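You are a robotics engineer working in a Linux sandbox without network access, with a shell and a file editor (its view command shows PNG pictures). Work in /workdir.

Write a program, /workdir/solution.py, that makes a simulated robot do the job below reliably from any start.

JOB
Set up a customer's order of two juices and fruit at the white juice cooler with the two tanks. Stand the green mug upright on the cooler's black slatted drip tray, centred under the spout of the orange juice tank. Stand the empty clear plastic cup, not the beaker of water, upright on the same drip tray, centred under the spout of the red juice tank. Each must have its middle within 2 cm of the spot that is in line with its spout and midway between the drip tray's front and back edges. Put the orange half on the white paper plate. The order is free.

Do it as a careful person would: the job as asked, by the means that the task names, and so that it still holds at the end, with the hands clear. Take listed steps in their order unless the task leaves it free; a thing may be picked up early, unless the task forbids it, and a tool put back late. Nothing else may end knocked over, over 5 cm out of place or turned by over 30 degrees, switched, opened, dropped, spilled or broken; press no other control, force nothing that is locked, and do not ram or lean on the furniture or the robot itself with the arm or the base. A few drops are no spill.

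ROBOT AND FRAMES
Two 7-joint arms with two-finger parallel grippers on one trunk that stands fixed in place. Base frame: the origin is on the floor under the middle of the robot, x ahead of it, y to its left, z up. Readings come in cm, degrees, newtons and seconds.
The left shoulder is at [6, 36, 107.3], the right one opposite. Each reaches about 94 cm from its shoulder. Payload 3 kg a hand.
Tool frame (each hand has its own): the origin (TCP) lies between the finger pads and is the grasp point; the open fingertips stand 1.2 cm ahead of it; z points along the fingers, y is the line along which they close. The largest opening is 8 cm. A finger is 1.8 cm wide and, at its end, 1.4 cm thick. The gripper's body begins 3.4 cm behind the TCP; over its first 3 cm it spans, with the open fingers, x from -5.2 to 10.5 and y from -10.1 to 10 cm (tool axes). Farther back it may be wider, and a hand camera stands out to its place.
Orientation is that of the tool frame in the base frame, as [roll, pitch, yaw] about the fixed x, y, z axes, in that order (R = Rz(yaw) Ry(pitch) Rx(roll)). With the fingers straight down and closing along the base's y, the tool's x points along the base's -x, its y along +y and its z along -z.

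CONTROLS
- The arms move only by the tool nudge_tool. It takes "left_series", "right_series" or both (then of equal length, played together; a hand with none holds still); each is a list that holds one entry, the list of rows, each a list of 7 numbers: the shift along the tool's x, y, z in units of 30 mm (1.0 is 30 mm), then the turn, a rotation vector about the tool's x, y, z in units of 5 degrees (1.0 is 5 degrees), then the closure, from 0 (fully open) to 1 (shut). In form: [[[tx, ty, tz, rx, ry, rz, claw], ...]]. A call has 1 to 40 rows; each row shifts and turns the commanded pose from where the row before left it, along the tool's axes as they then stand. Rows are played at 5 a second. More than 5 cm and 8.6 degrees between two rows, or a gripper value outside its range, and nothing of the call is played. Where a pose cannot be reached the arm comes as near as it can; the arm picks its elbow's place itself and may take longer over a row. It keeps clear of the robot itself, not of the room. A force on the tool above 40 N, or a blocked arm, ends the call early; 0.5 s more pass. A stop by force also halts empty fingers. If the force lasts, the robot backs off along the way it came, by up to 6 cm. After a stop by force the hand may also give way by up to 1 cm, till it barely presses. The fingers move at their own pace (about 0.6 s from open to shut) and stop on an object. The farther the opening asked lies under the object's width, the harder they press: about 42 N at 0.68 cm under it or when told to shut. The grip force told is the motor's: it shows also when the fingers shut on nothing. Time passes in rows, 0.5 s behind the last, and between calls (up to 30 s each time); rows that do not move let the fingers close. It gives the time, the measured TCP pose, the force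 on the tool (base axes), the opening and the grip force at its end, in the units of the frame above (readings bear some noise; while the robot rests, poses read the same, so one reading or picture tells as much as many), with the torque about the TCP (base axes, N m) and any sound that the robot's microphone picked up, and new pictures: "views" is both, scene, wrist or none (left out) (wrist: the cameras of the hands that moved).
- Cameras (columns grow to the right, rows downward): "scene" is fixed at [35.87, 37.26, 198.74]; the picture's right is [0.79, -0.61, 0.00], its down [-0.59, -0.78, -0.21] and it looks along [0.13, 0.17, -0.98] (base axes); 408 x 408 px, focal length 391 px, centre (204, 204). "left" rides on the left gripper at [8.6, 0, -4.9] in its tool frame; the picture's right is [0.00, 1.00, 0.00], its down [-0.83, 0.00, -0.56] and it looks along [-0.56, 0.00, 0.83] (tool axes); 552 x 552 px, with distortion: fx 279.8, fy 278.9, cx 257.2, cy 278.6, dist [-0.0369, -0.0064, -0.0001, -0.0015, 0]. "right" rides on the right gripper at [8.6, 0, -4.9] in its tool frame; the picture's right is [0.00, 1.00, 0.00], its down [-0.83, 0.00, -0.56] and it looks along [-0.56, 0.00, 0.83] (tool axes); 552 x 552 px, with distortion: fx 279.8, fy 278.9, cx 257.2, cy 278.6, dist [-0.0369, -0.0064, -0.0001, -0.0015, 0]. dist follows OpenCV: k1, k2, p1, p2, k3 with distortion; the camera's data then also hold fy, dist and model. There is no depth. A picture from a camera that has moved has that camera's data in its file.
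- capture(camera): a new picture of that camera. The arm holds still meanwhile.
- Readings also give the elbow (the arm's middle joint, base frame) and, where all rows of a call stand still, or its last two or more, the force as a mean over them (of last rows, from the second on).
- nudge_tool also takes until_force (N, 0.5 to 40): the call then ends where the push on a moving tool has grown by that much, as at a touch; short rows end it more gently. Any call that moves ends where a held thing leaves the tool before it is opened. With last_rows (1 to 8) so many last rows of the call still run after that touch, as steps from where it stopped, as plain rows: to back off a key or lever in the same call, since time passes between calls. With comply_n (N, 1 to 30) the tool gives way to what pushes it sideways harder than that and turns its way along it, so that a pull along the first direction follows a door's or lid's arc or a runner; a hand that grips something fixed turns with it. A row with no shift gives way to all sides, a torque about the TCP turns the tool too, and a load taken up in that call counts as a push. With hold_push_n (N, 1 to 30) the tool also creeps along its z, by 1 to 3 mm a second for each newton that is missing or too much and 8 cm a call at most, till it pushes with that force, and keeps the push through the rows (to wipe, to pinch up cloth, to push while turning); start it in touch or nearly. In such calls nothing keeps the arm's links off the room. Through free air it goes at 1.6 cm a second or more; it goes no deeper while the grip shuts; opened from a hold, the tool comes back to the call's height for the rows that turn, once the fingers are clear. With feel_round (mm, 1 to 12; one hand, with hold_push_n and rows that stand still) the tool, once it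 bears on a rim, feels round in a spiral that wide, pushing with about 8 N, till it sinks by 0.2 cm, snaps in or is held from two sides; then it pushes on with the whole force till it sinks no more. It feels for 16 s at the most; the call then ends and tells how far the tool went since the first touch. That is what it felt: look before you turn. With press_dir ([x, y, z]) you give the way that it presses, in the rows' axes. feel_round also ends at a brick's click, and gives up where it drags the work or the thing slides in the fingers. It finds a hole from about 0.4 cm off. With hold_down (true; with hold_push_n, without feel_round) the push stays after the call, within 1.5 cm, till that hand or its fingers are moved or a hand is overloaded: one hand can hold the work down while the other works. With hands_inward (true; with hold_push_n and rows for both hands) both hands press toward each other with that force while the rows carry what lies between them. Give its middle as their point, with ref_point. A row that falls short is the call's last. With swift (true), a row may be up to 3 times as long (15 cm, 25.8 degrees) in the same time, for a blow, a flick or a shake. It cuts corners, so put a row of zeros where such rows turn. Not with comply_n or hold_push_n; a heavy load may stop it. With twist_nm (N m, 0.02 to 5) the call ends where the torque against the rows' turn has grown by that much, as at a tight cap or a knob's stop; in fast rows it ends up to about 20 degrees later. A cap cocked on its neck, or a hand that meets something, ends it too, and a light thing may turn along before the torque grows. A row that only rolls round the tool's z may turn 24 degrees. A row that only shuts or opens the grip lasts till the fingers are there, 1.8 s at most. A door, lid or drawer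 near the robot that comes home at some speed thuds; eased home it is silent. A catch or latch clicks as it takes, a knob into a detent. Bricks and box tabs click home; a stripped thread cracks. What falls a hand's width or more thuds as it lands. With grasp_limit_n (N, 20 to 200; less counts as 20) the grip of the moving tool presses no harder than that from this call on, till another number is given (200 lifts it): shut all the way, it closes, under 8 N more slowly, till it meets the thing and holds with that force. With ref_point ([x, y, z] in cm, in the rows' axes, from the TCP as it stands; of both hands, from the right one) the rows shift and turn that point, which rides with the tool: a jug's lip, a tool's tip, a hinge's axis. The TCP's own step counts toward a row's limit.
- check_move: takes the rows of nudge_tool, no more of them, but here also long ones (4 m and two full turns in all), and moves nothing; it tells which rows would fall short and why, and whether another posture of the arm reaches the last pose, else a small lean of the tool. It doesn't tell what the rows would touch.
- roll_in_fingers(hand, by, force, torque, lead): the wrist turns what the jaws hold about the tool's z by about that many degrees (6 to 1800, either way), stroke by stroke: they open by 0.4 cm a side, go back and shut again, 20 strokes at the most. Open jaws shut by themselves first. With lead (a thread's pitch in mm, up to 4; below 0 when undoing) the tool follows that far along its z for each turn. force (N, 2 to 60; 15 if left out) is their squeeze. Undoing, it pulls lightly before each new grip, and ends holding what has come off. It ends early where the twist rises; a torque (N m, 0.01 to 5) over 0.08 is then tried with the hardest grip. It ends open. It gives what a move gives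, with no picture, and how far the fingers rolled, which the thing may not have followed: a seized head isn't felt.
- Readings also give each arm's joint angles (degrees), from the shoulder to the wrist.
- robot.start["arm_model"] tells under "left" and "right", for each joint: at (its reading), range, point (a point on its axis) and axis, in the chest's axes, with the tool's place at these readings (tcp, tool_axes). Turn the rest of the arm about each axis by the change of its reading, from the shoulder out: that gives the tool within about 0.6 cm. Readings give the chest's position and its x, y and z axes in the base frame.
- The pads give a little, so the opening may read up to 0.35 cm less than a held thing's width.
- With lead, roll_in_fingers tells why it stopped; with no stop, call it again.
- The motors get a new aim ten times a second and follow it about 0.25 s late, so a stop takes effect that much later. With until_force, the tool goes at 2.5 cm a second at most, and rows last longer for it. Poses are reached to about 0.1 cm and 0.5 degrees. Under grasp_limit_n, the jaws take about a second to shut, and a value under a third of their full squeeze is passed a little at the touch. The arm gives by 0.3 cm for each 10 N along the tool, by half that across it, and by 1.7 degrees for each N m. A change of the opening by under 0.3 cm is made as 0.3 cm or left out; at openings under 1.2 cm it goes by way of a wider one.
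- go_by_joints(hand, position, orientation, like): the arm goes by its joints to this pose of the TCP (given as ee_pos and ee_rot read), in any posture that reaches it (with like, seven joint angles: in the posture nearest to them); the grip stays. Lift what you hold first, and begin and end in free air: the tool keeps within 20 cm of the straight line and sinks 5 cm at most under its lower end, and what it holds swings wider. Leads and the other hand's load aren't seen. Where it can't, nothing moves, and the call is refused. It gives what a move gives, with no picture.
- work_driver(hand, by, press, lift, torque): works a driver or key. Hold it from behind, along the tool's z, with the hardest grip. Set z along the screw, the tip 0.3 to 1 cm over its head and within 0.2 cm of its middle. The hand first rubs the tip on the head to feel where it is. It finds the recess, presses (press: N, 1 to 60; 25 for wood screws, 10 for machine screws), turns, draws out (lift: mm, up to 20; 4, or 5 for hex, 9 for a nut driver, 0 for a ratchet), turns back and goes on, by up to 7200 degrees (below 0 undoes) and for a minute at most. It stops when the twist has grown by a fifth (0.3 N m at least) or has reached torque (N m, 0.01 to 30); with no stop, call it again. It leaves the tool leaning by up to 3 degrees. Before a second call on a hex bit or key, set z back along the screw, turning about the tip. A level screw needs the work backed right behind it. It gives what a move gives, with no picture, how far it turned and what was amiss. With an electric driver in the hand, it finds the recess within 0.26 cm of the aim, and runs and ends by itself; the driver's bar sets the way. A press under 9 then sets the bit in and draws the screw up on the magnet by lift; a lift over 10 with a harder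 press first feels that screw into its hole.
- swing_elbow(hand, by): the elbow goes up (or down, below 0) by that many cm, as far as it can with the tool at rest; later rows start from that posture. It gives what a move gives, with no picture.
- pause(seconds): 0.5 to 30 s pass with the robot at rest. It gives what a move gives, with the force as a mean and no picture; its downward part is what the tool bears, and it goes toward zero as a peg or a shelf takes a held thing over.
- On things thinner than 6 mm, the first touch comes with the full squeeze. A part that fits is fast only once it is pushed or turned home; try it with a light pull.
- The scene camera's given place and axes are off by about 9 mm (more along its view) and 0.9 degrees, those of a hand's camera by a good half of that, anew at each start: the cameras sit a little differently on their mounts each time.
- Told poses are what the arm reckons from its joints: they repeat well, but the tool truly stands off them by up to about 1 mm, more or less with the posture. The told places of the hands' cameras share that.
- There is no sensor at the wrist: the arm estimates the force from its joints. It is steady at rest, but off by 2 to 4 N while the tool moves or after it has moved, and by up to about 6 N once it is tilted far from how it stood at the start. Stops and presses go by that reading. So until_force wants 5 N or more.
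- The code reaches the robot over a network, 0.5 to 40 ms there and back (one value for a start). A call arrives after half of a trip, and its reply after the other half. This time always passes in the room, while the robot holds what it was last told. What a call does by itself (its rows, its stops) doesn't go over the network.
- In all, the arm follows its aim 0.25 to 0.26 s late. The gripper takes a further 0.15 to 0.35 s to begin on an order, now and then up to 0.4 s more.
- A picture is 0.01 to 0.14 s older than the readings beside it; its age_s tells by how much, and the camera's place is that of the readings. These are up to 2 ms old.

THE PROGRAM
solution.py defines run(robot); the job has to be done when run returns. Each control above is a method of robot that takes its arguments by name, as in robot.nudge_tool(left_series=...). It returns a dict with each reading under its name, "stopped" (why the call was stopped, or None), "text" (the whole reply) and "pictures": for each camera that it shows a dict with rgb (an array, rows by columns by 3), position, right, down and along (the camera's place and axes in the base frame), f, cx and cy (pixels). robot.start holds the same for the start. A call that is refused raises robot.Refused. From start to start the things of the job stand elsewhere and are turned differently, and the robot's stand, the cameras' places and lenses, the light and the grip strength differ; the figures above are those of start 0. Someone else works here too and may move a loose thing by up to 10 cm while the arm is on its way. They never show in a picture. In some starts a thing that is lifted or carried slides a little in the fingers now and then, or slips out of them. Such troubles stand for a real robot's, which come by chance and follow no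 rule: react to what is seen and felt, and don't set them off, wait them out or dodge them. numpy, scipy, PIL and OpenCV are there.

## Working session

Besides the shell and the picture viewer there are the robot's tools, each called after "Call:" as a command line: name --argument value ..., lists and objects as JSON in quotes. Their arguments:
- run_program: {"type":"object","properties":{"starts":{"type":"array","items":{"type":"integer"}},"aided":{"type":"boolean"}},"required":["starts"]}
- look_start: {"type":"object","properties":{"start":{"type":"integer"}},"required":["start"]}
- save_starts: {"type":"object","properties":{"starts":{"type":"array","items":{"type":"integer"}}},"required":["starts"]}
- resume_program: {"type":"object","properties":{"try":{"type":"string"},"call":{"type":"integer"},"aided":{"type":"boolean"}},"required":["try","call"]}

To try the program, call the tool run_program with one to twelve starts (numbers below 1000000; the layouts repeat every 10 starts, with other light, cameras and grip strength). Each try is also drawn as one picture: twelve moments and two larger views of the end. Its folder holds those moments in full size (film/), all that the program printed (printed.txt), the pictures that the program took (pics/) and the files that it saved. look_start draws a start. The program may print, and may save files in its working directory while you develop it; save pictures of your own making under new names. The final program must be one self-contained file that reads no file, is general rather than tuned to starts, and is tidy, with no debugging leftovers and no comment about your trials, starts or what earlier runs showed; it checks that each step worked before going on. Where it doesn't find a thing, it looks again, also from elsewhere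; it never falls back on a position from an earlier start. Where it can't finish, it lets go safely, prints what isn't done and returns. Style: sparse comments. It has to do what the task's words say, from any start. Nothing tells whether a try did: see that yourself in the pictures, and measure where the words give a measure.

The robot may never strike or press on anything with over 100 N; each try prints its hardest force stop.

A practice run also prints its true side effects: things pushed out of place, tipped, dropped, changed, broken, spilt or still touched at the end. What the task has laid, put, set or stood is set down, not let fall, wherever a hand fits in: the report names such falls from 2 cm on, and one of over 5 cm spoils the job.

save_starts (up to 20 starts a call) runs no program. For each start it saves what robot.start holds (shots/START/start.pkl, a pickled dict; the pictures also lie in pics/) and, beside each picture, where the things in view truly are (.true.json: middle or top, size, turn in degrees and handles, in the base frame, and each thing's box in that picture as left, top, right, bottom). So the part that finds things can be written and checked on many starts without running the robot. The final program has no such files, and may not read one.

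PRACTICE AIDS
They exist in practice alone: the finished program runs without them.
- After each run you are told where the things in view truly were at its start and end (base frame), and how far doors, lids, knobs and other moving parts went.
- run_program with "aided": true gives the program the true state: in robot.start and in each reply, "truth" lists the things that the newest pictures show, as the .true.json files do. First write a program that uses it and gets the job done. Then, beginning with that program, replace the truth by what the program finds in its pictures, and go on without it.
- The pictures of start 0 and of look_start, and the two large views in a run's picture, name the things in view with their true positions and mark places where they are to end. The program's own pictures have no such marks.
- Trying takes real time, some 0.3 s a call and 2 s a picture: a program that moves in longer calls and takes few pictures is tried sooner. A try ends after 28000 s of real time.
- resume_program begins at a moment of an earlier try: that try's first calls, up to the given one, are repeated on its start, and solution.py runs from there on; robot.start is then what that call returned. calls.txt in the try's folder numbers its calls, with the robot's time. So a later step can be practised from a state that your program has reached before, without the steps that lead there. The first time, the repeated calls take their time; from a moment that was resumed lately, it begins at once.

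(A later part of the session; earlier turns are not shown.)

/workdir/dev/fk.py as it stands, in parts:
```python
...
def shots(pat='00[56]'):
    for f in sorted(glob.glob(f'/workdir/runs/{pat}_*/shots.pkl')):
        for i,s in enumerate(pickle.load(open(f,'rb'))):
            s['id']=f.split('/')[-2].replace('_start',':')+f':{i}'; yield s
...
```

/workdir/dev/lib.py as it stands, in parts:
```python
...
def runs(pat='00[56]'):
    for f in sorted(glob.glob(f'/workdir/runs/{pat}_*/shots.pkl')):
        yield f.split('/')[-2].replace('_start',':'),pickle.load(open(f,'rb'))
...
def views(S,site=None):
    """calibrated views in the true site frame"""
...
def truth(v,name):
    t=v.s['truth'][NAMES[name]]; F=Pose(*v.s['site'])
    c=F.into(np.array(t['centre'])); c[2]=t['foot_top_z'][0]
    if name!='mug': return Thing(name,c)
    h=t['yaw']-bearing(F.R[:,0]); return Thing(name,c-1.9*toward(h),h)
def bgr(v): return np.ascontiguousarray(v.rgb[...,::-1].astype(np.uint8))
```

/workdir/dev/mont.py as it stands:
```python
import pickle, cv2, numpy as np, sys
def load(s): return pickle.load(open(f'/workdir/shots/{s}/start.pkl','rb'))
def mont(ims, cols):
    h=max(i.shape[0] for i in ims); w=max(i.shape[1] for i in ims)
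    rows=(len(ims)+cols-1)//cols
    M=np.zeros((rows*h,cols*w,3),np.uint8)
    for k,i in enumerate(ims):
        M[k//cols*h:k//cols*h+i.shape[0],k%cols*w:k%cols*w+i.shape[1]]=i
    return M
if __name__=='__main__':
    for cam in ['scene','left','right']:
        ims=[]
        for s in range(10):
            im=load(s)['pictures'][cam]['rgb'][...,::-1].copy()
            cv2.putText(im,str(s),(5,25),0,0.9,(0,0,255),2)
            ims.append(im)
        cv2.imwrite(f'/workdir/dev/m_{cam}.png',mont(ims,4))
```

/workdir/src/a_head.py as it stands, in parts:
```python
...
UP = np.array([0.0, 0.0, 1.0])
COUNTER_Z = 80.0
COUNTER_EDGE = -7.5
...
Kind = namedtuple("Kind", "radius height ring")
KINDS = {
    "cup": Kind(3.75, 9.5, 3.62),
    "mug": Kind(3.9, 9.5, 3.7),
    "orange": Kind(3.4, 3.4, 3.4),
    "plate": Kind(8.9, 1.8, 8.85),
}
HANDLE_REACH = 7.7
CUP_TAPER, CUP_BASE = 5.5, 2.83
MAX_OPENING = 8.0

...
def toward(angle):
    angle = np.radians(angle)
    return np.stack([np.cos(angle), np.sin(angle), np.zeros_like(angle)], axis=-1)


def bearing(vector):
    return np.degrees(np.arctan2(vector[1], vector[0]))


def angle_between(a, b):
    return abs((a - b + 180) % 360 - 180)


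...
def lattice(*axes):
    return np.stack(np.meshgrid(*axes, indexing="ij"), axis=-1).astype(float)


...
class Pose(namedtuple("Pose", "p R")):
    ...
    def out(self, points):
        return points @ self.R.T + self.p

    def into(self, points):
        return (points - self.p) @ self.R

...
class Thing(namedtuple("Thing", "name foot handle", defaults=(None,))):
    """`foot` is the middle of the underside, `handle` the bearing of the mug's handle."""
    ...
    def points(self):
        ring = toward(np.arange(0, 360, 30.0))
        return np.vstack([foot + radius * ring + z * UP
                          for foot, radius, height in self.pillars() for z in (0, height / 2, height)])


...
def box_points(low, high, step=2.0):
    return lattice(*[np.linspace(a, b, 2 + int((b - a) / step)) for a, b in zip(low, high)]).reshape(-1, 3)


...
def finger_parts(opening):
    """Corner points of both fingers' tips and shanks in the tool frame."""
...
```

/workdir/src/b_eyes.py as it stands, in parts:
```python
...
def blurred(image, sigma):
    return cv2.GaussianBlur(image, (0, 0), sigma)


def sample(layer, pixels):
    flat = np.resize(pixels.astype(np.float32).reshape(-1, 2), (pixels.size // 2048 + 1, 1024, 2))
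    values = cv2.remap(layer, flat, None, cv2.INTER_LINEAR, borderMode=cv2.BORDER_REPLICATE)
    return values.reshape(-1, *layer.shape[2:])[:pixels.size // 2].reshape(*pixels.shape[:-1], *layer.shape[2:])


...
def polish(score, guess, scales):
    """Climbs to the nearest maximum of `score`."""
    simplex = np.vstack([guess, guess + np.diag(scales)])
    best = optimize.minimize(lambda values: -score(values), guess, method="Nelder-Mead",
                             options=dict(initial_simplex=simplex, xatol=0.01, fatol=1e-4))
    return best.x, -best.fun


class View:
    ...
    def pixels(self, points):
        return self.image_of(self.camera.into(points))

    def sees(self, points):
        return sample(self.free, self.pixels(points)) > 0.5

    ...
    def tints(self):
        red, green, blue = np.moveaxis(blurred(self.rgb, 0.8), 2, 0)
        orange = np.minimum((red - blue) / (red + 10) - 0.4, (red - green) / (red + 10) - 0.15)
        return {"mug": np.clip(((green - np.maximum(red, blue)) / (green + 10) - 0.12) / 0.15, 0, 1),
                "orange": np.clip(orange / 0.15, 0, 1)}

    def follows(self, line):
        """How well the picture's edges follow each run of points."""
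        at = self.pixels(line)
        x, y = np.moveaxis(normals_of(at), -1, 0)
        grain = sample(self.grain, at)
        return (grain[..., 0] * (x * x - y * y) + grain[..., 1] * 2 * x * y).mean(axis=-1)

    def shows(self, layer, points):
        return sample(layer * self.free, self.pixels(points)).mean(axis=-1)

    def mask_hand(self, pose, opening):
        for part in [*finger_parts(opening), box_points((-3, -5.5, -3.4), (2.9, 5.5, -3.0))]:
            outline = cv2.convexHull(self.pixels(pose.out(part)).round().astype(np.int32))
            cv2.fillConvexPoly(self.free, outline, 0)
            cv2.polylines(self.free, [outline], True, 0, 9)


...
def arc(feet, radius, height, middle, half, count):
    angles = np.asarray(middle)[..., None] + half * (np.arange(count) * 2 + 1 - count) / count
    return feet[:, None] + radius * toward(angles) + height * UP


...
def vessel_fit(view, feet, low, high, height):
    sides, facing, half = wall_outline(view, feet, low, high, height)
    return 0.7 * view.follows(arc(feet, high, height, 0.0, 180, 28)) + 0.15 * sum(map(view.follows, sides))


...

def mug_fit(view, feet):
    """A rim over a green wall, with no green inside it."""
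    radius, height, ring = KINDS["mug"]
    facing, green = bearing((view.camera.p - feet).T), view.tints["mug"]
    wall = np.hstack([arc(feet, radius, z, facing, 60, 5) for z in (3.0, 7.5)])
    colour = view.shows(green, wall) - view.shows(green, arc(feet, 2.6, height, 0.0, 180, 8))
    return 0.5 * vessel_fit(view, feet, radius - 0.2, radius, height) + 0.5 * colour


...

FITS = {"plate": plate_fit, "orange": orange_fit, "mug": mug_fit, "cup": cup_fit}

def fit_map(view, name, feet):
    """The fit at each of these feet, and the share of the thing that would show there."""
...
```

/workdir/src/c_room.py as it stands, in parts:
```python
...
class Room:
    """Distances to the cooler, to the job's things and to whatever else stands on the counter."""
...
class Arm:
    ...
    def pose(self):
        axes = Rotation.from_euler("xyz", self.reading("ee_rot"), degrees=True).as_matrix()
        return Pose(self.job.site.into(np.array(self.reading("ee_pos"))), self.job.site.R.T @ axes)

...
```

```bash
cd /workdir && python3 - <<'EOF'
p='src/b_eyes.py'; s=open(p).read()
s=s.replace('''    def mask_hand(self, pose, opening):
        for part in [*finger_parts(opening), box_points((-3, -5.5, -3.4), (2.9, 5.5, -3.0))]:
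            outline = cv2.convexHull(self.pixels(pose.out(part)).round().astype(np.int32))
            cv2.fillConvexPoly(self.free, outline, 0)
            cv2.polylines(self.free, [outline], True, 0, 9)
''','''    def beside(self, points, margin):
        """0 where these points' hull shows, and `margin` pixels round it; else 1."""
        outline = cv2.convexHull(self.pixels(points).reshape(-1, 2).round().astype(np.int32))
        return cv2.polylines(cv2.fillConvexPoly(np.ones_like(self.free), outline, 0), [outline], True, 0, 2 * margin + 1)

    def mask_hand(self, pose, opening):
        for part in [*finger_parts(opening), box_points((-3, -5.5, -3.4), (2.9, 5.5, -3.0))]:
            self.free *= self.beside(pose.out(part), 4)
''')
s+='''

def handle_bearing(views, foot, expected=None):
    """Where green shows beside the mug's body."""
    bearings = np.arange(-180.0, 180, 5)
    loop = foot + toward(bearings)[:, None] * HANDLE_LOOP[:, :1] + HANDLE_LOOP[:, 1:] * UP
    body = Thing("mug", foot).points()
    votes = sum(view.shows((view.tints["mug"] - 0.4) * view.beside(body, 3), loop) for view in views)
    if expected is not None:
        votes = votes - 0.0005 * angle_between(bearings, expected)
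    return bearings[ndimage.gaussian_filter1d(votes, 1.0, mode="wrap").argmax()]


def bare_counter(view):
    """The pixels that show nothing but the steel top: smooth, of its hue and joined to its front strip."""
    top = box_points((COUNTER_EDGE + 1, 21, COUNTER_Z), (56, 112, COUNTER_Z), 4)
    strip = top[(top[:, 0] < 14) & view.sees(top)]
    dy, dx = np.gradient(blurred(view.shade, 1.3))
    slope = np.hypot(dx, dy)
    hue = np.log(blurred(view.rgb, 2) + 8)
    hue -= hue.mean(axis=2, keepdims=True)
    near = top[view.sees(top)]
    if not len(strip):
        return np.zeros_like(view.free)
    usual = np.median(sample(hue, view.pixels(near)), axis=0)
    smooth = (slope < 0.008 + 2.0 * np.median(sample(slope, view.pixels(near)))) & (np.linalg.norm(hue - usual, axis=2) < 0.12)
    smooth = ndimage.binary_opening(smooth & (view.free > 0) & (view.beside(near, 6) == 0), iterations=3)
    parts, _ = ndimage.label(smooth)
    column, row = view.pixels(strip).round().astype(int).T
    return ndimage.binary_dilation(np.isin(parts, parts[row, column]) & smooth, iterations=2).astype(np.float32)
'''
open(p,'w').write(s)
p='src/a_head.py'; s=open(p).read()
s=s.replace("HANDLE_REACH = 7.7\n","HANDLE_REACH = 7.7\nHANDLE_LOOP = np.array([(5.3, 8.0), (6.6, 7.2), (7.15, 5.5), (6.6, 3.8), (5.3, 3.0)])\n")
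open(p,'w').write(s)
EOF
cd dev && cat > t8.py <<'EOF'
from lib import *
ims=[]
for name,S in runs():
    V=views(S); SV=[v for v in V if v.tag=='survey']
    tr=truth(SV[0],'mug'); 
    print(name,'true',tr.handle,'survey',handle_bearing(SV,tr.foot),[ (v.tag[:3],round(float(truth(v,'mug').handle)),float(handle_bearing([v],truth(v,'mug').foot))) for v in V if v.tag in('hover mug','released mug','check mug')])
    if len(ims)<20:
      for v in SV:
        im=bgr(v); b=bare_counter(v); im[b>.5,0]=200; ims.append(cv2.resize(im[::-1,::-1],(310,310),interpolation=cv2.INTER_AREA))
      X=Room.VOXELS; occ=np.ones(len(X),bool)
      for v in SV: occ&=sample(bare_counter(v),v.pixels(X))<.5
      Z=(X[:,2]*occ).reshape(len(np.unique(X[:,0])),len(np.unique(X[:,1])),-1).max(2)
      ims.append(cv2.resize(cv2.applyColorMap(np.clip((Z[::-1,::-1]-80)*10,0,255).astype(np.uint8),cv2.COLORMAP_JET),(310,240),interpolation=0))
cv2.imwrite('v.png',mont(ims,5))
EOF
python3 t8.py
```

```text
005:25 true -90.0 survey -90.0 [('hov', -90, -90.0), ('rel', -88, -90.0), ('che', -88, -90.0), ('che', -88, -90.0)]
006:30 true -90.0 survey -90.0 [('hov', -90, -95.0), ('hov', -85, -85.0), ('rel', -78, -85.0), ('che', -78, -80.0), ('che', -78, -80.0)]
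006:31 true -90.0 survey -90.0 [('hov', -90, -95.0), ('rel', -81, -85.0), ('che', -81, -85.0), ('che', -81, -85.0)]
006:32 true -90.0 survey -95.0 [('hov', -90, -95.0), ('rel', -86, 175.0), ('che', -86, -85.0), ('che', -86, -90.0)]
006:33 true -90.0 survey -95.0 [('hov', -90, -70.0), ('rel', -77, 160.0), ('che', -77, -80.0), ('che', -77, -80.0)]
006:34 true -90.0 survey -95.0 []
006:36 true -90.0 survey -95.0 [('hov', -90, -95.0), ('hov', -89, -95.0), ('rel', -87, -90.0), ('che', -87, -90.0), ('che', -87, -90.0)]
006:37 true -90.0 survey -95.0 [('hov', -90, -90.0), ('rel', -88, -90.0)]
006:38 true -90.0 survey -95.0 [('hov', -90, -95.0), ('rel', -79, -85.0), ('che', -79, -85.0), ('che', -79, -85.0)]
006:39 true -90.0 survey -90.0 [('hov', -90, -95.0), ('rel', -86, -90.0), ('che', -86, -90.0), ('che', -86, -90.0)]
```

View /workdir/dev/v.png

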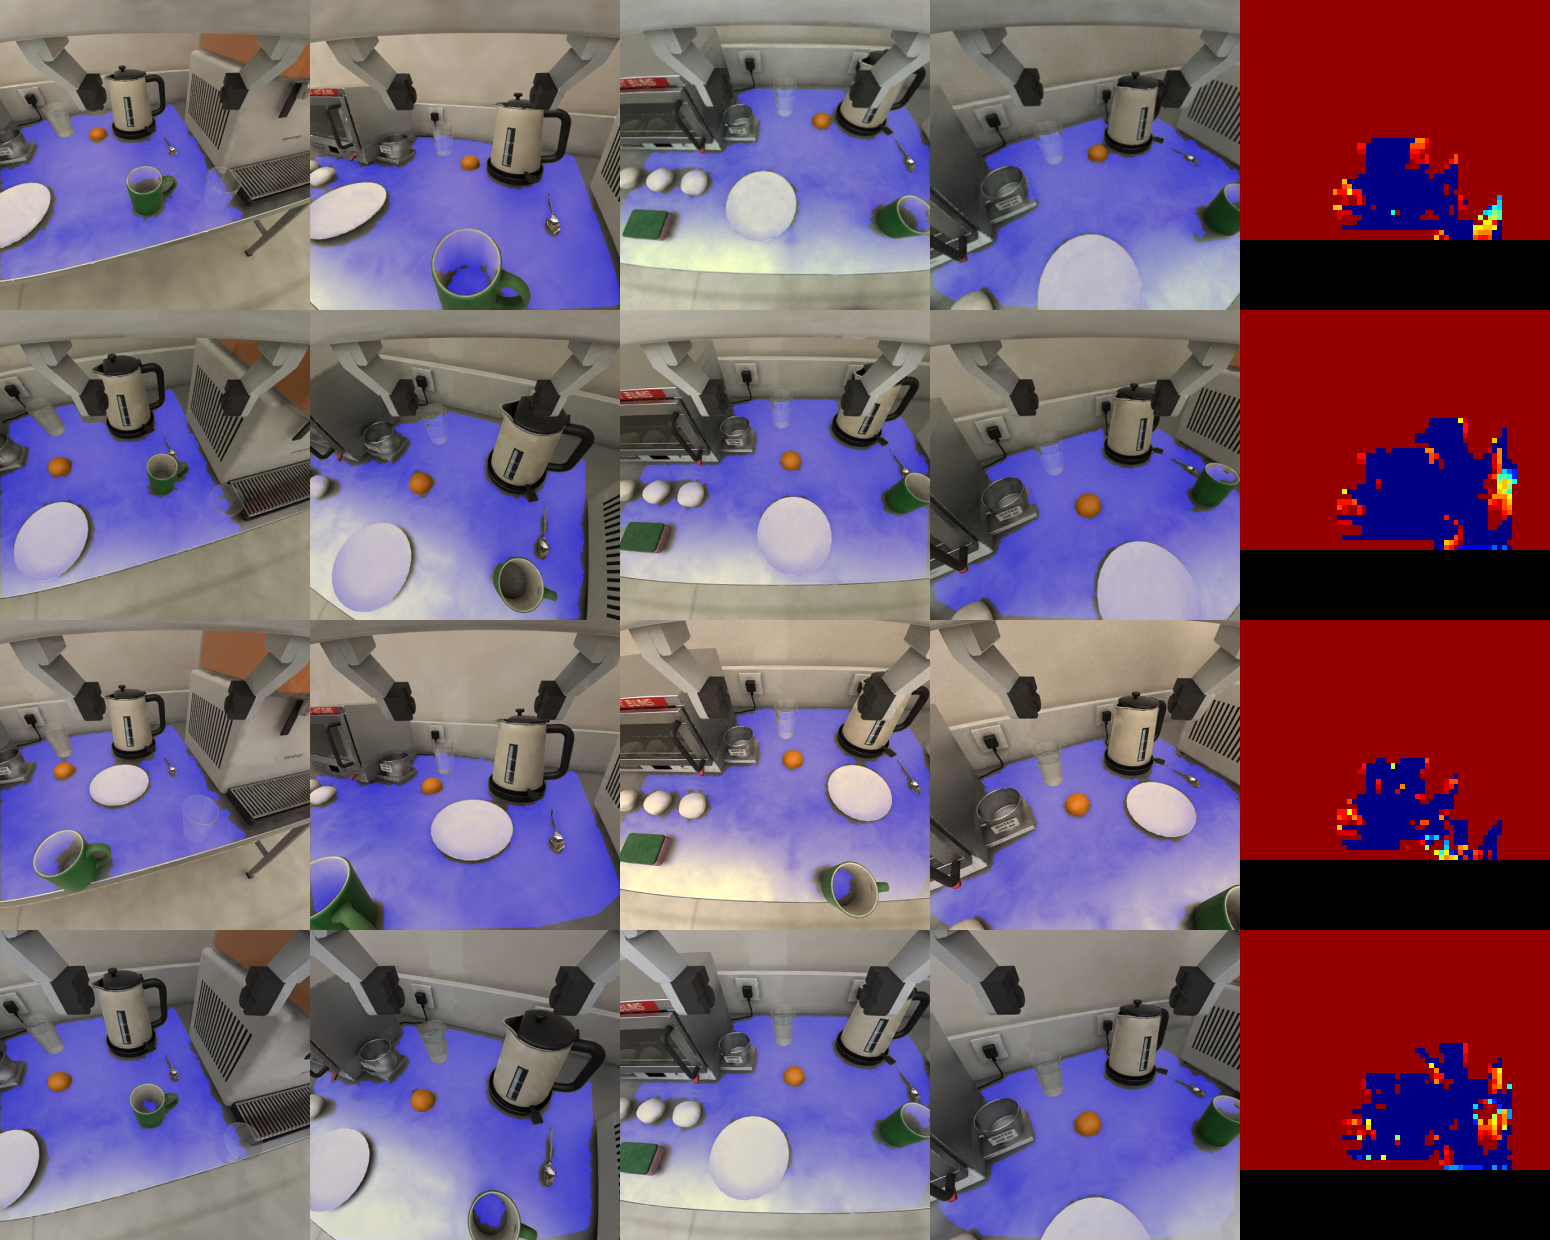

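```bash
cd /workdir/dev && cat > t9.py <<'EOF'
from lib import *
for name,S in runs():
    V=[v for v in views(S) if v.tag in('survey','hover orange','check orange')]
    c=np.array([43.5,69,80]); V=[v for v in V if v.sees(c+np.array([[0,0,12],[0,0,0]])).all()]
    best=max((polish(lambda q:np.mean([vessel_fit(v,np.array([[q[0],q[1],80]]),q[2],q[3],q[4])[0] for v in V]),np.r_[43.5+dx,69,2.9,3.8,h],(.3,.3,.2,.2,.4)) for dx in(-1,0,1) for h in(10,11,12,13)),key=lambda e:e[1])
    print(name,len(V),best[0],round(best[1],2), [k for k in V[0].s['truth'] if 'beak' in k or 'water' in k], V[0].s['truth'].get('beaker of water',{}).get('size'))
EOF
python3 t9.py; python3 - <<'EOF'
import pickle
S=pickle.load(open('/workdir/runs/006_start31/shots.pkl','rb'))
print(list(S[-1]['truth']))
EOF
```

```text
005:25 5 [44.42 69.09  3.27  3.17  9.13] 0.45 [] None
006:30 4 [43.61 69.22  3.26  3.39  9.16] 0.62 [] None
006:31 4 [43.73 69.1   3.34  3.23  8.89] 0.49 [] None
006:32 4 [43.29 68.93  3.28  3.3   9.05] 0.66 [] None
006:33 4 [43.53 68.92  3.22  2.85  8.97] 0.4 [] None
006:34 4 [43.95 69.04  2.92  3.29  8.25] 0.57 [] None
006:36 4 [44.   68.8   3.35  3.29  8.54] 0.5 [] None
006:37 4 [43.21 69.51  3.22  3.25  8.9 ] 0.63 ['water beaker'] None
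006:38 4 [43.79 68.98  3.24  3.09  8.54] 0.53 [] None
006:39 4 [43.49 69.49  3.18  3.06  9.09] 0.58 [] None
['mug', 'left juice cooler drip tray', 'clear drink cup', 'right juice cooler drip tray', 'orange half', 'paper plate', 'left juice cooler paddle', 'right juice cooler paddle', 'teaspoon', 'kettle switch', 'kettle lid', 'kettle', 'pau bun', 'bun steamer power switch', 'bun steamer door', 'water beaker', 'kettle base', 'sponge']
```

```bash
cd /workdir/dev && cat > t10.py <<'EOF'
from lib import *
ims=[]
for name,S in list(runs())[:4]:
    V=views(S)
    for s in S:
        if 'water beaker' in s['truth']: b=s['truth']['water beaker']
    for v,tr in [(v,np.array([43.5,69,80])) for v in V if v.tag=='survey'][1:]+[([v for v in V if v.tag=='survey'][0],truth(V[4],'cup').foot),([v for v in V if v.tag=='front'][0],truth(V[4],'cup').foot)]:
        c=v.pixels(tr+5*UP); r=int(280*11/np.linalg.norm(v.camera.p-tr-5*UP)); c=np.clip(c,0,551)
        ims.append(cv2.resize(cv2.getRectSubPix(bgr(v),(2*r,2*r),tuple(map(float,c))),(300,300),interpolation=cv2.INTER_CUBIC)[::-1,::-1])
cv2.imwrite('v.png',mont(ims,5))
for name,S in runs():
    for s in S[::-1]:
        if 'water beaker' in s['truth']: print(name,s['truth']['water beaker'],Pose(*s['site']).into(np.array(s['truth']['water beaker']['centre']))); break
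EOF
python3 t10.py | head -3
```

```text
005:25 {'name': 'water beaker', 'centre': [100.0, 42.0, 86.0], 'size': [8.0, 7.8, 12.0], 'yaw': -90.0, 'tilt': 0, 'foot_top_z': [80.0, 92.0]} [43.5 69.  86. ]
006:30 {'name': 'water beaker', 'centre': [51.6, 118.1, 86.0], 'size': [8.0, 7.8, 12.0], 'yaw': -45.0, 'tilt': 0, 'foot_top_z': [80.0, 92.0]} [43.49 69.01 86.  ]
006:31 {'name': 'water beaker', 'centre': [105.0, 37.0, 86.0], 'size': [8.0, 7.8, 12.0], 'yaw': -90.0, 'tilt': 0, 'foot_top_z': [80.0, 92.0]} [43.5 69.  86. ]
```

View /workdir/dev/v.png

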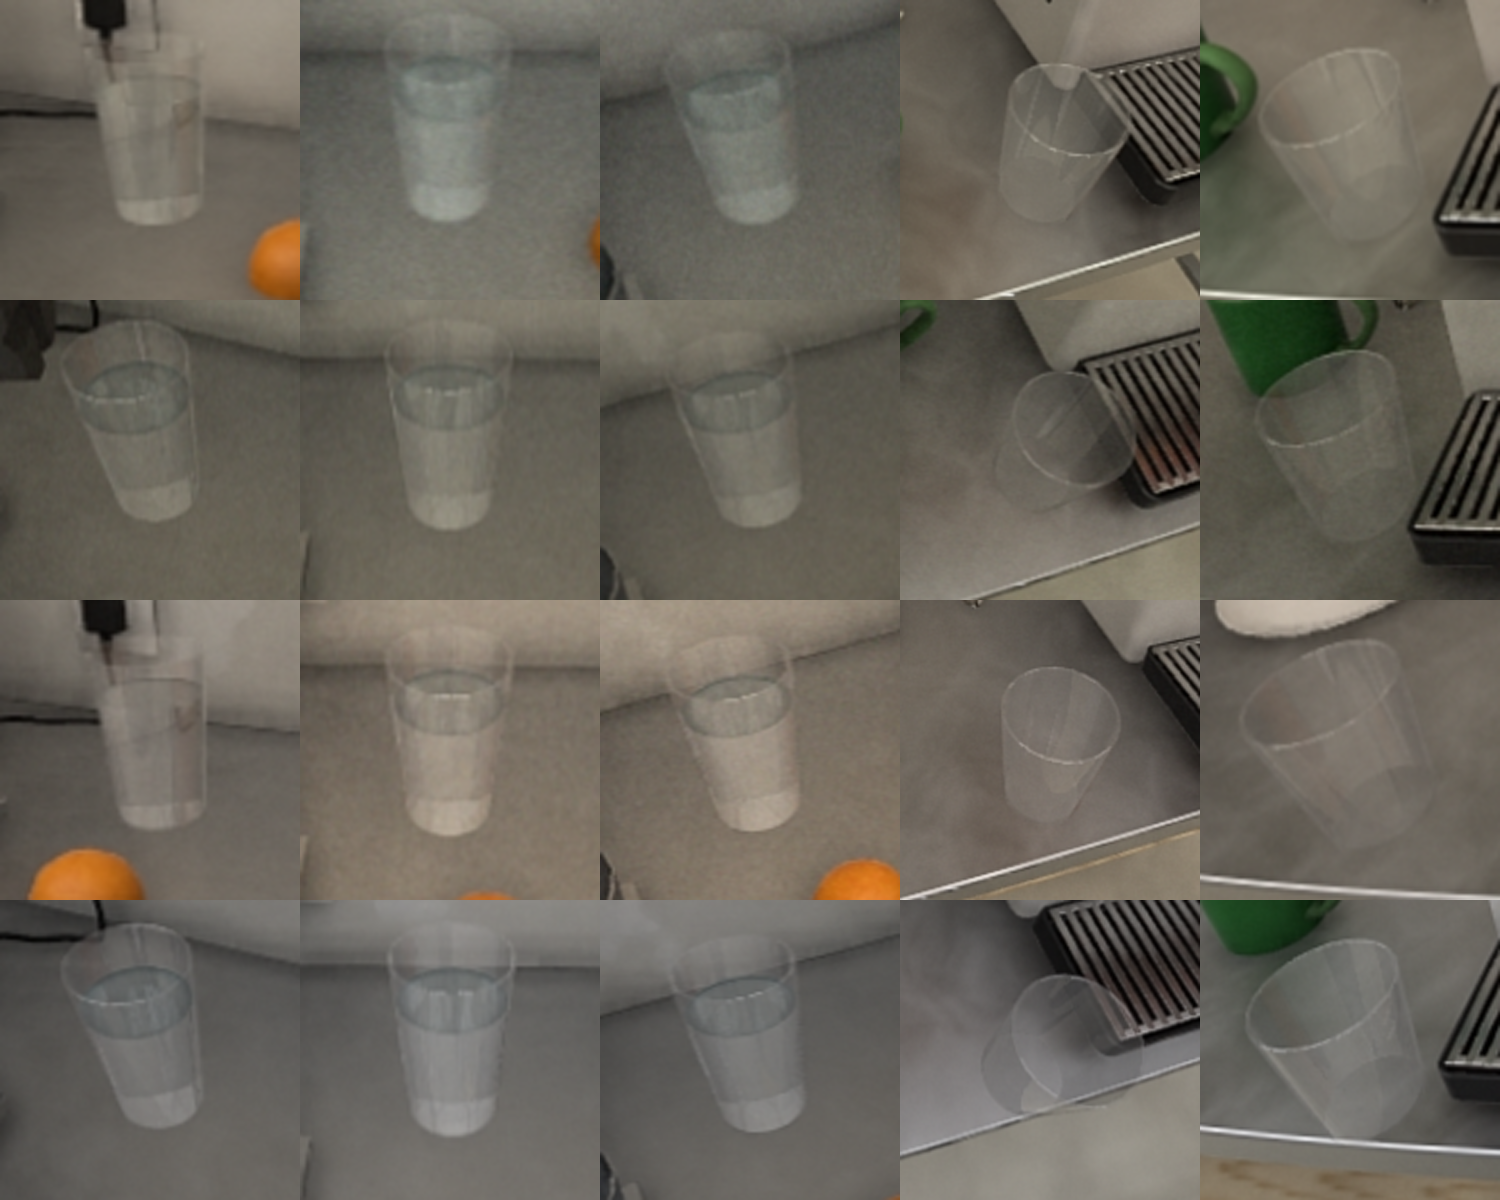

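```bash
cd /workdir && python3 - <<'EOF'
p='src/b_eyes.py'; s=open(p).read()
s=s.replace('''def mug_fit(''','''def beaker_fit(view, feet):
    """A taller clear vessel with a water surface that is bluer than the wall under it."""
    _, height, ring = KINDS["beaker"]
    facing, blue = bearing((view.camera.p - feet).T), view.tints["water"]
    wall = np.hstack([arc(feet, CUP_BASE, z, facing, 60, 4) for z in (3.0, 5.5)])
    water = np.tanh((view.shows(blue, arc(feet, 2.4, WATER_LEVEL, 0.0, 180, 8)) - view.shows(blue, wall)) / 0.06)
    return (0.5 * vessel_fit(view, feet, CUP_BASE, ring, height) + 0.25 * view.follows(arc(feet, 3.3, WATER_LEVEL, 0.0, 180, 20))
            + 0.2 * view.follows(arc(feet, CUP_BASE, 0.0, facing, 75, 8)) + 0.25 * water)


def mug_fit(''')
s=s.replace('''"orange": np.clip(orange / 0.15, 0, 1)}''','''"orange": np.clip(orange / 0.15, 0, 1), "water": np.log((blue + 8) / (red + 8))}''')
s=s.replace('''"mug": mug_fit, "cup": cup_fit}''','''"mug": mug_fit, "beaker": beaker_fit, "cup": cup_fit}''')
open(p,'w').write(s)
p='src/a_head.py'; s=open(p).read()
s=s.replace('''    "plate": Kind(8.9, 1.8, 8.85),
}
''','''    "plate": Kind(8.9, 1.8, 8.85),
    "beaker": Kind(4.0, 12.0, 3.9),
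}
WATER_LEVEL = 8.9
''')
open(p,'w').write(s)
EOF
cd dev && cat > t4.py <<'EOF'
from lib import *
G=lattice(np.arange(-6,54,.4),np.arange(22,100,.4),[80.])[:,:,0]
for name,S in runs():
    V=[v for v in views(S) if v.tag in('survey','front','start') and v.cam!='scene']
    P={n:truth(V[-1],n).foot for n in('cup','mug')}; P['beaker']=np.array([43.5,69,80]); D={n:np.linalg.norm(G-p,axis=2) for n,p in P.items()}
    for n in('cup','beaker'):
        M=[fit_map(v,n,G) for v in V]
        tot=sum(ndimage.maximum_filter(f*w,3) for f,w in M)/(sum(ndimage.maximum_filter(w,3) for f,w in M)+0.5)
        far=(D['cup']>5)&(D['mug']>6)&(D['beaker']>5); o=G.reshape(-1,3)[np.where(far,tot,-1).argmax()]
        print(name,n,' '.join('%s %.2f'%(k,tot[d<4].max()) for k,d in D.items()),'other %.2f'%tot[far].max(),o[:2],np.array([f[D[n]<1.2].max() for f,w in M]))
EOF
python3 t4.py | sort -s -k2,2
```

```text
005:25 beaker cup 0.21 mug 0.19 beaker 0.45 other 0.51 [38.8 55.2] [0.   0.1  0.38 0.6  0.3  0.51 0.66]
006:30 beaker cup 0.33 mug 0.24 beaker 0.51 other 0.41 [25.2 66. ] [0.   0.   0.24 0.64 0.71 0.58 0.65]
006:31 beaker cup 0.26 mug 0.32 beaker 0.44 other 0.43 [31.2 66. ] [0.   0.   0.29 0.5  0.33 0.6  0.71]
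006:32 beaker cup 0.32 mug 0.25 beaker 0.55 other 0.41 [33.2 82. ] [0.   0.   0.26 0.64 0.78 0.63 0.72]
006:33 beaker cup 0.33 mug 0.11 beaker 0.35 other 0.41 [16.4 43.6] [0.48 0.4  0.34 0.26 0.35 0.43 0.41]
006:34 beaker cup 0.28 mug 0.19 beaker 0.41 other 0.42 [30.8 55.2] [0.   0.22 0.13 0.62 0.25 0.57 0.67]
006:36 beaker cup 0.25 mug 0.17 beaker 0.44 other 0.39 [32.8 81.6] [0.54 0.45 0.26 0.46 0.32 0.61 0.7 ]
006:37 beaker cup 0.28 mug 0.36 beaker 0.52 other 0.43 [25.2 61.2] [0.63 0.44 0.2  0.58 0.54 0.62 0.85]
006:38 beaker cup 0.24 mug 0.13 beaker 0.46 other 0.44 [32. 82.] [0.52 0.   0.4  0.55 0.39 0.58 0.52]
006:39 beaker cup 0.21 mug 0.24 beaker 0.41 other 0.41 [23.2 67.6] [0.42 0.   0.15 0.62 0.55 0.58 0.43]
005:25 cup cup 0.63 mug 0.75 beaker 0.36 other 0.33 [10.4 96.8] [0.   0.8  0.69 0.73 0.   0.   0.  ]
006:30 cup cup 0.60 mug 0.74 beaker 0.47 other 0.42 [32.8 82.8] [0.72 0.   0.72 0.66 0.   0.   0.  ]
006:31 cup cup 0.67 mug 0.73 beaker 0.38 other 0.37 [31.2 82.4] [0.   0.74 0.74 0.88 0.   0.   0.  ]
006:32 cup cup 0.67 mug 0.60 beaker 0.50 other 0.49 [32.  82.4] [0.84 0.   0.87 0.63 0.   0.   0.  ]
006:33 cup cup 0.58 mug 0.66 beaker 0.31 other 0.38 [30.8 82. ] [0.83 0.44 0.42 0.79 0.   0.   0.  ]
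006:34 cup cup 0.58 mug 0.71 beaker 0.34 other 0.42 [31.6 82.4] [0.56 0.66 0.62 0.76 0.   0.   0.  ]
006:36 cup cup 0.56 mug 0.77 beaker 0.35 other 0.39 [30.8 82. ] [0.57 0.59 0.57 0.75 0.64 0.   0.  ]
006:37 cup cup 0.59 mug 0.71 beaker 0.45 other 0.39 [31.6 84. ] [0.   0.8  0.57 0.7  0.   0.   0.  ]
006:38 cup cup 0.59 mug 0.70 beaker 0.37 other 0.40 [30.  82.8] [0.8  0.61 0.63 0.87 0.33 0.   0.  ]
006:39 cup cup 0.51 mug 0.71 beaker 0.41 other 0.43 [30.8 82.8] [0.45 0.67 0.54 0.66 0.   0.   0.  ]
```

```bash
cd /workdir && python3 - <<'EOF'
p='src/b_eyes.py'; s=open(p).read()
s=s.replace('''    water = np.tanh((view.shows(blue, arc(feet, 2.4, WATER_LEVEL, 0.0, 180, 8)) - view.shows(blue, wall)) / 0.06)
''','''    bluer = view.shows(blue, arc(feet, 2.4, WATER_LEVEL, 0.0, 180, 8)) - view.shows(blue, wall)
    water = np.interp(bluer, (-0.05, 0.05, 0.15, 0.25), (-1, 1, 1, -1))
''')
s=s.replace('''def handle_bearing(''','''def best_spot(views, name, feet, taken):
    """Where on this grid of feet the views agree on the thing, clear of the things `taken`, and how well."""
    total, weight = 0.0, 0.25
    for view in views:
        fit, share = fit_map(view, name, feet)
        share = share * np.minimum(45 / np.linalg.norm(feet - view.camera.p, axis=-1), 1.2) ** 3
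        total, weight = total + ndimage.maximum_filter(fit * share, 3), weight + ndimage.maximum_filter(share, 3)
    score = blurred(total / weight, 0.6)
    for other in taken:
        score[np.linalg.norm((feet - other.foot)[..., :2], axis=-1) < 6] = 0
    return feet.reshape(-1, 3)[score.argmax()], score.max()


def handle_bearing(''')
open(p,'w').write(s)
EOF
cd dev && cat > t4.py <<'EOF'
from lib import *
G=lattice(np.arange(-6,54,.4),np.arange(22,100,.4),[80.])[:,:,0]
for name,S in runs():
    V=[v for v in views(S) if v.tag in('survey','front','start') and v.cam!='scene']
    T={n:truth(V[-1],n) for n in('plate','orange','mug','cup')}; T['beaker']=Thing('beaker',np.array([43.5,69,80]))
    for n in FITS:
        tk=[T['mug'],T['orange']] if n in('cup','beaker') else []
        p,f=best_spot(V,n,G,tk); q,g=best_spot(V,n,G,tk+[Thing(n,p)])
        print(name,n,(p-T[n].foot)[:2],'%.2f'%f,'second',q[:2],'%.2f'%g)
EOF
python3 t4.py | sort -s -k2,2
```

```text
005:25 beaker [1.3 0.2] 0.47 second [33.6 82.4] 0.40
006:30 beaker [0.9 0.6] 0.55 second [31.2 82.4] 0.42
006:31 beaker [0.5 0.2] 0.49 second [33.2 82.4] 0.43
006:32 beaker [ 0.1 -0.2] 0.63 second [34.  82.4] 0.48
006:33 beaker [-11.1  13.4] 0.49 second [12.4 92.4] 0.42
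006:34 beaker [-0.7 -0.6] 0.46 second [33.2 82. ] 0.38
006:36 beaker [ 0.1 -0.2] 0.49 second [33.6 82. ] 0.44
006:37 beaker [-0.3  0.6] 0.61 second [30.8 82. ] 0.45
006:38 beaker [-11.5  13.4] 0.52 second [42.8 68.8] 0.43
006:39 beaker [-11.5  13.4] 0.49 second [43.6 69.2] 0.44
005:25 cup [0.3 0.2] 0.67 second [44.  68.8] 0.37
006:30 cup [ 0.17 -0.11] 0.65 second [43.2 69.2] 0.51
006:31 cup [ 0.  -0.1] 0.72 second [42.8 68.8] 0.40
006:32 cup [0.2 0.1] 0.71 second [42.8 68.8] 0.54
006:33 cup [-0.1  0.1] 0.65 second [30.8 82.8] 0.43
006:34 cup [-0.4 -0.4] 0.59 second [31.6 82.4] 0.41
006:36 cup [-0.3 -0.6] 0.56 second [30.8 82.4] 0.39
006:37 cup [-0.1  0.3] 0.64 second [42.4 69.2] 0.52
006:38 cup [-0.3  0.3] 0.58 second [30.  82.8] 0.45
006:39 cup [-0.2  0.1] 0.55 second [30.8 83.2] 0.47
005:25 mug [-0.1 -0.3] 0.82 second [-0.8 25.2] 0.23
006:30 mug [ 0.22 -0.1 ] 0.78 second [32.  83.2] 0.24
006:31 mug [-0.3  0.3] 0.60 second [-2.  31.2] 0.28
006:32 mug [-0.25 -0.01] 0.68 second [31.6 82.8] 0.26
006:33 mug [-0.1 -0.6] 0.82 second [30.8 83.2] 0.25
006:34 mug [-0.6 -0.5] 0.81 second [31.2 83.2] 0.24
006:36 mug [-0.2 -0.4] 0.90 second [31.2 82.8] 0.24
006:37 mug [-0.4 -0.1] 0.68 second [-0.8 39.2] 0.25
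006:38 mug [-0.2 -0.2] 0.78 second [30.8 83.2] 0.26
006:39 mug [-0.3  0.2] 0.80 second [30.8 83.2] 0.27
005:25 orange [ 1. -0.] 0.70 second [45.2 55.2] 0.05
006:30 orange [0.36 0.1 ] 0.74 second [26.4 97.6] 0.05
006:31 orange [0.  0.3] 0.72 second [26.4 96.8] 0.06
006:32 orange [-0.19  0.33] 0.74 second [26.4 97.6] 0.05
006:33 orange [ 0.1 -0. ] 0.71 second [28.  95.6] 0.08
006:34 orange [-0.6 -0.5] 0.74 second [26.4 97.2] 0.05
006:36 orange [-0.1 -0. ] 0.72 second [26.4 96.8] 0.06
006:37 orange [-0.4  0.2] 0.79 second [23.6 94. ] 0.05
006:38 orange [-0.2 -0.2] 0.67 second [27.6 95.6] 0.09
006:39 orange [0.  0.1] 0.77 second [26.8 98. ] 0.07
005:25 plate [0.6 0.1] 0.72 second [44.4 40. ] 0.27
006:30 plate [0.61 0.05] 0.61 second [43.2 40.8] 0.34
006:31 plate [ 0.  -0.1] 0.92 second [13.2 99.6] 0.28
006:32 plate [0.32 0.39] 0.59 second [42.4 40.4] 0.36
006:33 plate [ 0.1 -0. ] 0.78 second [14.  99.6] 0.37
006:34 plate [ 0.  -0.1] 0.72 second [42.8 40. ] 0.32
006:36 plate [ 0.  -0.1] 0.73 second [13.6 99.6] 0.29
006:37 plate [-0.4  0.1] 0.72 second [42.8 40.4] 0.35
006:38 plate [-0.6  0.1] 0.75 second [13.6 99.6] 0.37
006:39 plate [-0.2  0.2] 0.81 second [13.6 99.6] 0.32
```

```bash
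cd /workdir && python3 - <<'EOF'
p='src/b_eyes.py'; s=open(p).read()
s=s.replace('''    bluer = view.shows(blue, arc(feet, 2.4, WATER_LEVEL, 0.0, 180, 8)) - view.shows(blue, wall)
    water = np.interp(bluer, (-0.05, 0.05, 0.15, 0.25), (-1, 1, 1, -1))
''','''    surface, around = (view.shows(blue, arc(feet, radius, WATER_LEVEL, 0.0, 180, 8)) for radius in (2.4, 5.0))
    water = np.tanh((surface - np.maximum(view.shows(blue, wall), around)) / 0.04)
''').replace("bluer than the wall under it","bluer than what is round it")
open(p,'w').write(s)
EOF
cd dev && sed -i 's/for n in FITS:/for n in sys.argv[1:]:/' t4.py && python3 t4.py beaker
```

```text
005:25 beaker [1.3 0.2] 0.47 second [33.6 82.4] 0.37
006:30 beaker [0.9 0.6] 0.55 second [31.2 82.4] 0.41
006:31 beaker [0.1 0.2] 0.49 second [32.8 82.4] 0.41
006:32 beaker [ 0.1 -0.2] 0.63 second [33.6 82.4] 0.46
006:33 beaker [-11.1  13.4] 0.46 second [12.4 92. ] 0.40
006:34 beaker [-0.7 -0.6] 0.46 second [32.8 82. ] 0.36
006:36 beaker [ 0.1 -0.2] 0.47 second [33.6 82. ] 0.38
006:37 beaker [-0.3  0.6] 0.61 second [31.2 82. ] 0.45
006:38 beaker [-11.5  13.4] 0.50 second [42.8 68.8] 0.44
006:39 beaker [-11.5  13.4] 0.47 second [43.6 69.2] 0.44
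```

```bash
cd /workdir && for s in 31 33 38; do echo == $s; grep -v -e survey -e check -e front runs/006_start$s/log.txt | grep -A14 "plan mug" | grep -v orange | cut -c1-170 | sed 's/ q \[.*//' | head -16; done; cat runs/006_start38/printed.txt | tail -5
```

```text
== 31
[70/204] plan mug left Style(tilt=30, side=1, camera_on_top=False, cost=0.0) 15.0 15.0 score 7.87 of 151 ok True
[76/216]    true mug foot [-4.5 57.3 80. ] h -90.0 tilt 0
[82/228] gripped | [-5.46 60.85 87.93] w 0.56 f 41.8 F [0.7, -3.0, 1.6]
[82/229]    true mug foot [-4.47 57.5  80.  ] h -88.0 tilt 0
[84/235] carried None | [-5.41 60.96 94.31] w 0.56 f 42.4 F [1.0, -1.5, -4.0]
[89/253] carried None | [-1.14 14.39 94.  ] w 0.53 f 42.3 F [0.3, -2.2, -3.9]
[89/255]    true mug foot [ 0.3 11.3 84.1] h -87.0 tilt 8
[90/259] down stopped in row 4 (left hand): touch | [-1.06 14.45 93.58] w 0.53 f 42.1 F [0.2, -2.3, -2.8]
[92/263] down stopped in row 3 (left hand): touch | [-1.03 14.49 93.58] w 0.53 f 42.0 F [0.6, -2.3, -3.1]
[94/270]    true mug foot [ 1.1  11.68 84.2 ] h -81.0 tilt 0
== 33
[74/206] plan mug left Style(tilt=30, side=-1, camera_on_top=False, cost=0.0) -60.0 -45.0 score 7.45 of 91 ok True
[82/221]    true mug foot [12.1 32.2 80. ] h -90.0 tilt 0
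[88/236] gripped | [ 8.92 30.4  87.96] w 0.59 f 41.3 F [-0.6, -1.6, 0.7]
[88/237]    true mug foot [12.17 32.1  80.  ] h -92.0 tilt 0
[90/244] carried None | [ 8.92 30.3  94.13] w 0.59 f 41.3 F [-0.7, 0.0, -5.9]
[94/257] carried None | [-2.74  8.23 94.46] w 0.59 f 41.2 F [-0.3, -0.3, -3.3]
[94/258]    true mug foot [-0.13 10.65 86.3 ] h -77.0 tilt 2
[97/268] down stopped in row 13 (left hand): touch | [-2.83  8.31 92.22] w 0.59 f 41.2 F [-0.3, -0.6, -2.7]
[100/277]    true mug foot [-0.23 10.65 84.2 ] h -77.0 tilt 0
== 38
[61/173] plan mug left Style(tilt=30, side=1, camera_on_top=False, cost=0.0) 15.0 15.0 score 7.87 of 83 ok True
[67/187]    true mug foot [12.2 38.2 80. ] h -90.0 tilt 0
[73/202] gripped | [11.25 41.81 88.  ] w 0.56 f 42.4 F [0.1, 0.1, 2.3]
[73/203]    true mug foot [12.3 38.6 80. ] h -87.0 tilt 1
[75/212] carried None | [11.28 41.78 94.23] w 0.54 f 42.2 F [-1.5, -0.2, -3.1]
[80/227] carried None | [-1.1  14.62 94.15] w 0.53 f 42.0 F [-2.0, 0.6, -3.3]
[80/229]    true mug foot [ 0.4 11.5 85. ] h -87.0 tilt 9
[82/236] down stopped in row 8 (left hand): touch | [-1.01 14.54 92.84] w 0.53 f 42.0 F [-1.5, 0.5, -1.8]
[83/239] down stopped in row 3 (left hand): touch | [-1.02 14.57 92.84] w 0.53 f 41.8 F [-1.5, 0.9, -1.8]
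[86/248]    true mug foot [ 1.14 11.87 84.2 ] h -79.0 tilt 0
```

```bash
cd /workdir && for s in 30 31 32 33 34 36 37 38 39; do echo == $s; grep -e "true" -e TROUB runs/006_start$s/log.txt | grep -v orange | sed 's/.*true //; s/foot //; s/h None//' | cut -c1-60 | tr '\n' ';'; echo; done
```

```text
== 30
cup [-0.57 24.11 80.  ]  tilt 0;cup [-0.49 24.32 80.  ]  tilt 1;cup [ 0.35 -9.76 86.4 ]  tilt 0;cup [ 0.21 -9.76 84.2 ]  tilt 0;mug [11.38 35.7  80.  ] h -90.0 tilt 0;mug [11.71 36.05 80.  ] h -85.0 tilt 0;[61/180] TROUBLE lost the mug: stopped in row 3 (left hand):;mug [11.57 36.75 80.  ] h -85.0 tilt 0;mug [11.57 36.75 80.  ] h -85.0 tilt 0;mug [11.84 37.07 80.  ] h -78.0 tilt 1;mug [-1.000e-02  1.134e+01  8.590e+01] h -79.0 tilt 2;mug [ 0.17 11.4  84.2 ] h -78.0 tilt 0;
== 31
cup [-2.4 31.3 80. ]  tilt 0;[44/116] TROUBLE the grip missed the cup;cup [-1.6 24.2 80. ]  tilt 0;cup [-1.6 24.2 80. ]  tilt 0;cup [-1.4 24.4 80. ]  tilt 0;cup [ 0.2 -9.8 86.2]  tilt 0;cup [ 0.2 -9.6 84.2]  tilt 0;mug [-4.5 57.3 80. ] h -90.0 tilt 0;mug [-4.47 57.5  80.  ] h -88.0 tilt 0;mug [ 0.3 11.3 84.1] h -87.0 tilt 8;mug [ 1.1  11.68 84.2 ] h -81.0 tilt 0;
== 32
cup [-4.6 23.9 80. ]  tilt 0;cup [-4.53 24.25 80.  ]  tilt 1;cup [ 7.00e-02 -9.76e+00  8.63e+01]  tilt 1;cup [ 0.14 -9.83 84.2 ]  tilt 0;mug [ 9.05 40.01 80.  ] h -90.0 tilt 0;mug [ 9.27 40.36 80.  ] h -86.0 tilt 0;mug [4.00e-02 1.13e+01 8.58e+01] h -87.0 tilt 2;mug [ 0.15 11.3  84.2 ] h -86.0 tilt 0;
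== 33
cup [-3.5 39.1 80. ]  tilt 0;[43/113] TROUBLE the grip missed the cup;cup [ 0.9 44.8 80. ]  tilt 0;cup [ 0.9 44.8 80. ]  tilt 0;cup [ 0.9 44.8 80. ]  tilt 1;cup [ -0.1 -10.1  86.5]  tilt 0;cup [  0.  -10.   84.2]  tilt 0;mug [12.1 32.2 80. ] h -90.0 tilt 0;mug [12.17 32.1  80.  ] h -92.0 tilt 0;mug [-0.13 10.65 86.3 ] h -77.0 tilt 2;mug [-0.23 10.65 84.2 ] h -77.0 tilt 0;
== 34
cup [-0.8 26.4 80. ]  tilt 0;cup [-0.7 26.6 80. ]  tilt 0;cup [ 0.2 -9.9 86.3]  tilt 0;cup [ 0.1 -9.8 84.2]  tilt 0;[54/173] TROUBLE no way found to move the mug;mug [11.  27.7 80. ] h -90.0 tilt 0;[54/215] TROUBLE no way found to move the mug;mug [11.  27.7 80. ] h -90.0 tilt 0;[54/258] TROUBLE no way found to move the mug;mug [11.  27.7 80. ] h -90.0 tilt 0;
== 36
cup [ 8.3 28.2 80. ]  tilt 0;cup [ 8.2 28.1 80. ]  tilt 0;cup [ 0.1 -9.8 86.3]  tilt 1;cup [  0.1 -10.   84.2]  tilt 0;mug [11.4 46.  80. ] h -90.0 tilt 0;[80/226] TROUBLE the grip missed the mug;mug [16.67 47.8  80.  ] h -89.0 tilt 0;mug [16.67 47.8  80.  ] h -89.0 tilt 0;mug [16.77 48.2  80.  ] h -86.0 tilt 0;mug [-0.1 11.4 85.9] h -87.0 tilt 2;mug [ 0.  11.6 84.2] h -87.0 tilt 0;
== 37
cup [-0.7 25.3 80. ]  tilt 0;cup [-0.8 25.2 80. ]  tilt 0;cup [  0.1 -10.3  86.5]  tilt 1;cup [  0.2 -10.3  84.2]  tilt 0;mug [-4.4 45.3 80. ] h -90.0 tilt 0;mug [-4.27 45.5  80.  ] h -88.0 tilt 0;mug [-7.00e-02  1.11e+01  8.63e+01] h -88.0 tilt 2;mug [ 0.13 11.2  84.2 ] h -88.0 tilt 0;
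== 38
cup [ 1.9 36.9 80. ]  tilt 0;cup [ 2.2 36.8 80. ]  tilt 0;cup [  0.6 -10.3  86.1]  tilt 4;cup [  0.6 -10.3  84.2]  tilt 0;mug [12.2 38.2 80. ] h -90.0 tilt 0;mug [12.3 38.6 80. ] h -87.0 tilt 1;mug [ 0.4 11.5 85. ] h -87.0 tilt 9;mug [ 1.14 11.87 84.2 ] h -79.0 tilt 0;
== 39
cup [ 2.2 25.1 80. ]  tilt 0;[42/109] TROUBLE the grip missed the cup;cup [ 9.9 26.1 80. ]  tilt 0;cup [ 9.9 26.1 80. ]  tilt 0;cup [10.2 26.1 80. ]  tilt 0;cup [ 0.2 -9.9 86.4]  tilt 0;cup [ 0.2 -9.9 84.2]  tilt 0;mug [ 2.3 53.  80. ] h -90.0 tilt 0;mug [ 2.47 53.2  80.  ] h -86.0 tilt 0;mug [ 0.4 11.3 85.5] h -87.0 tilt 5;mug [ 0.77 11.7  84.2 ] h -86.0 tilt 0;
```

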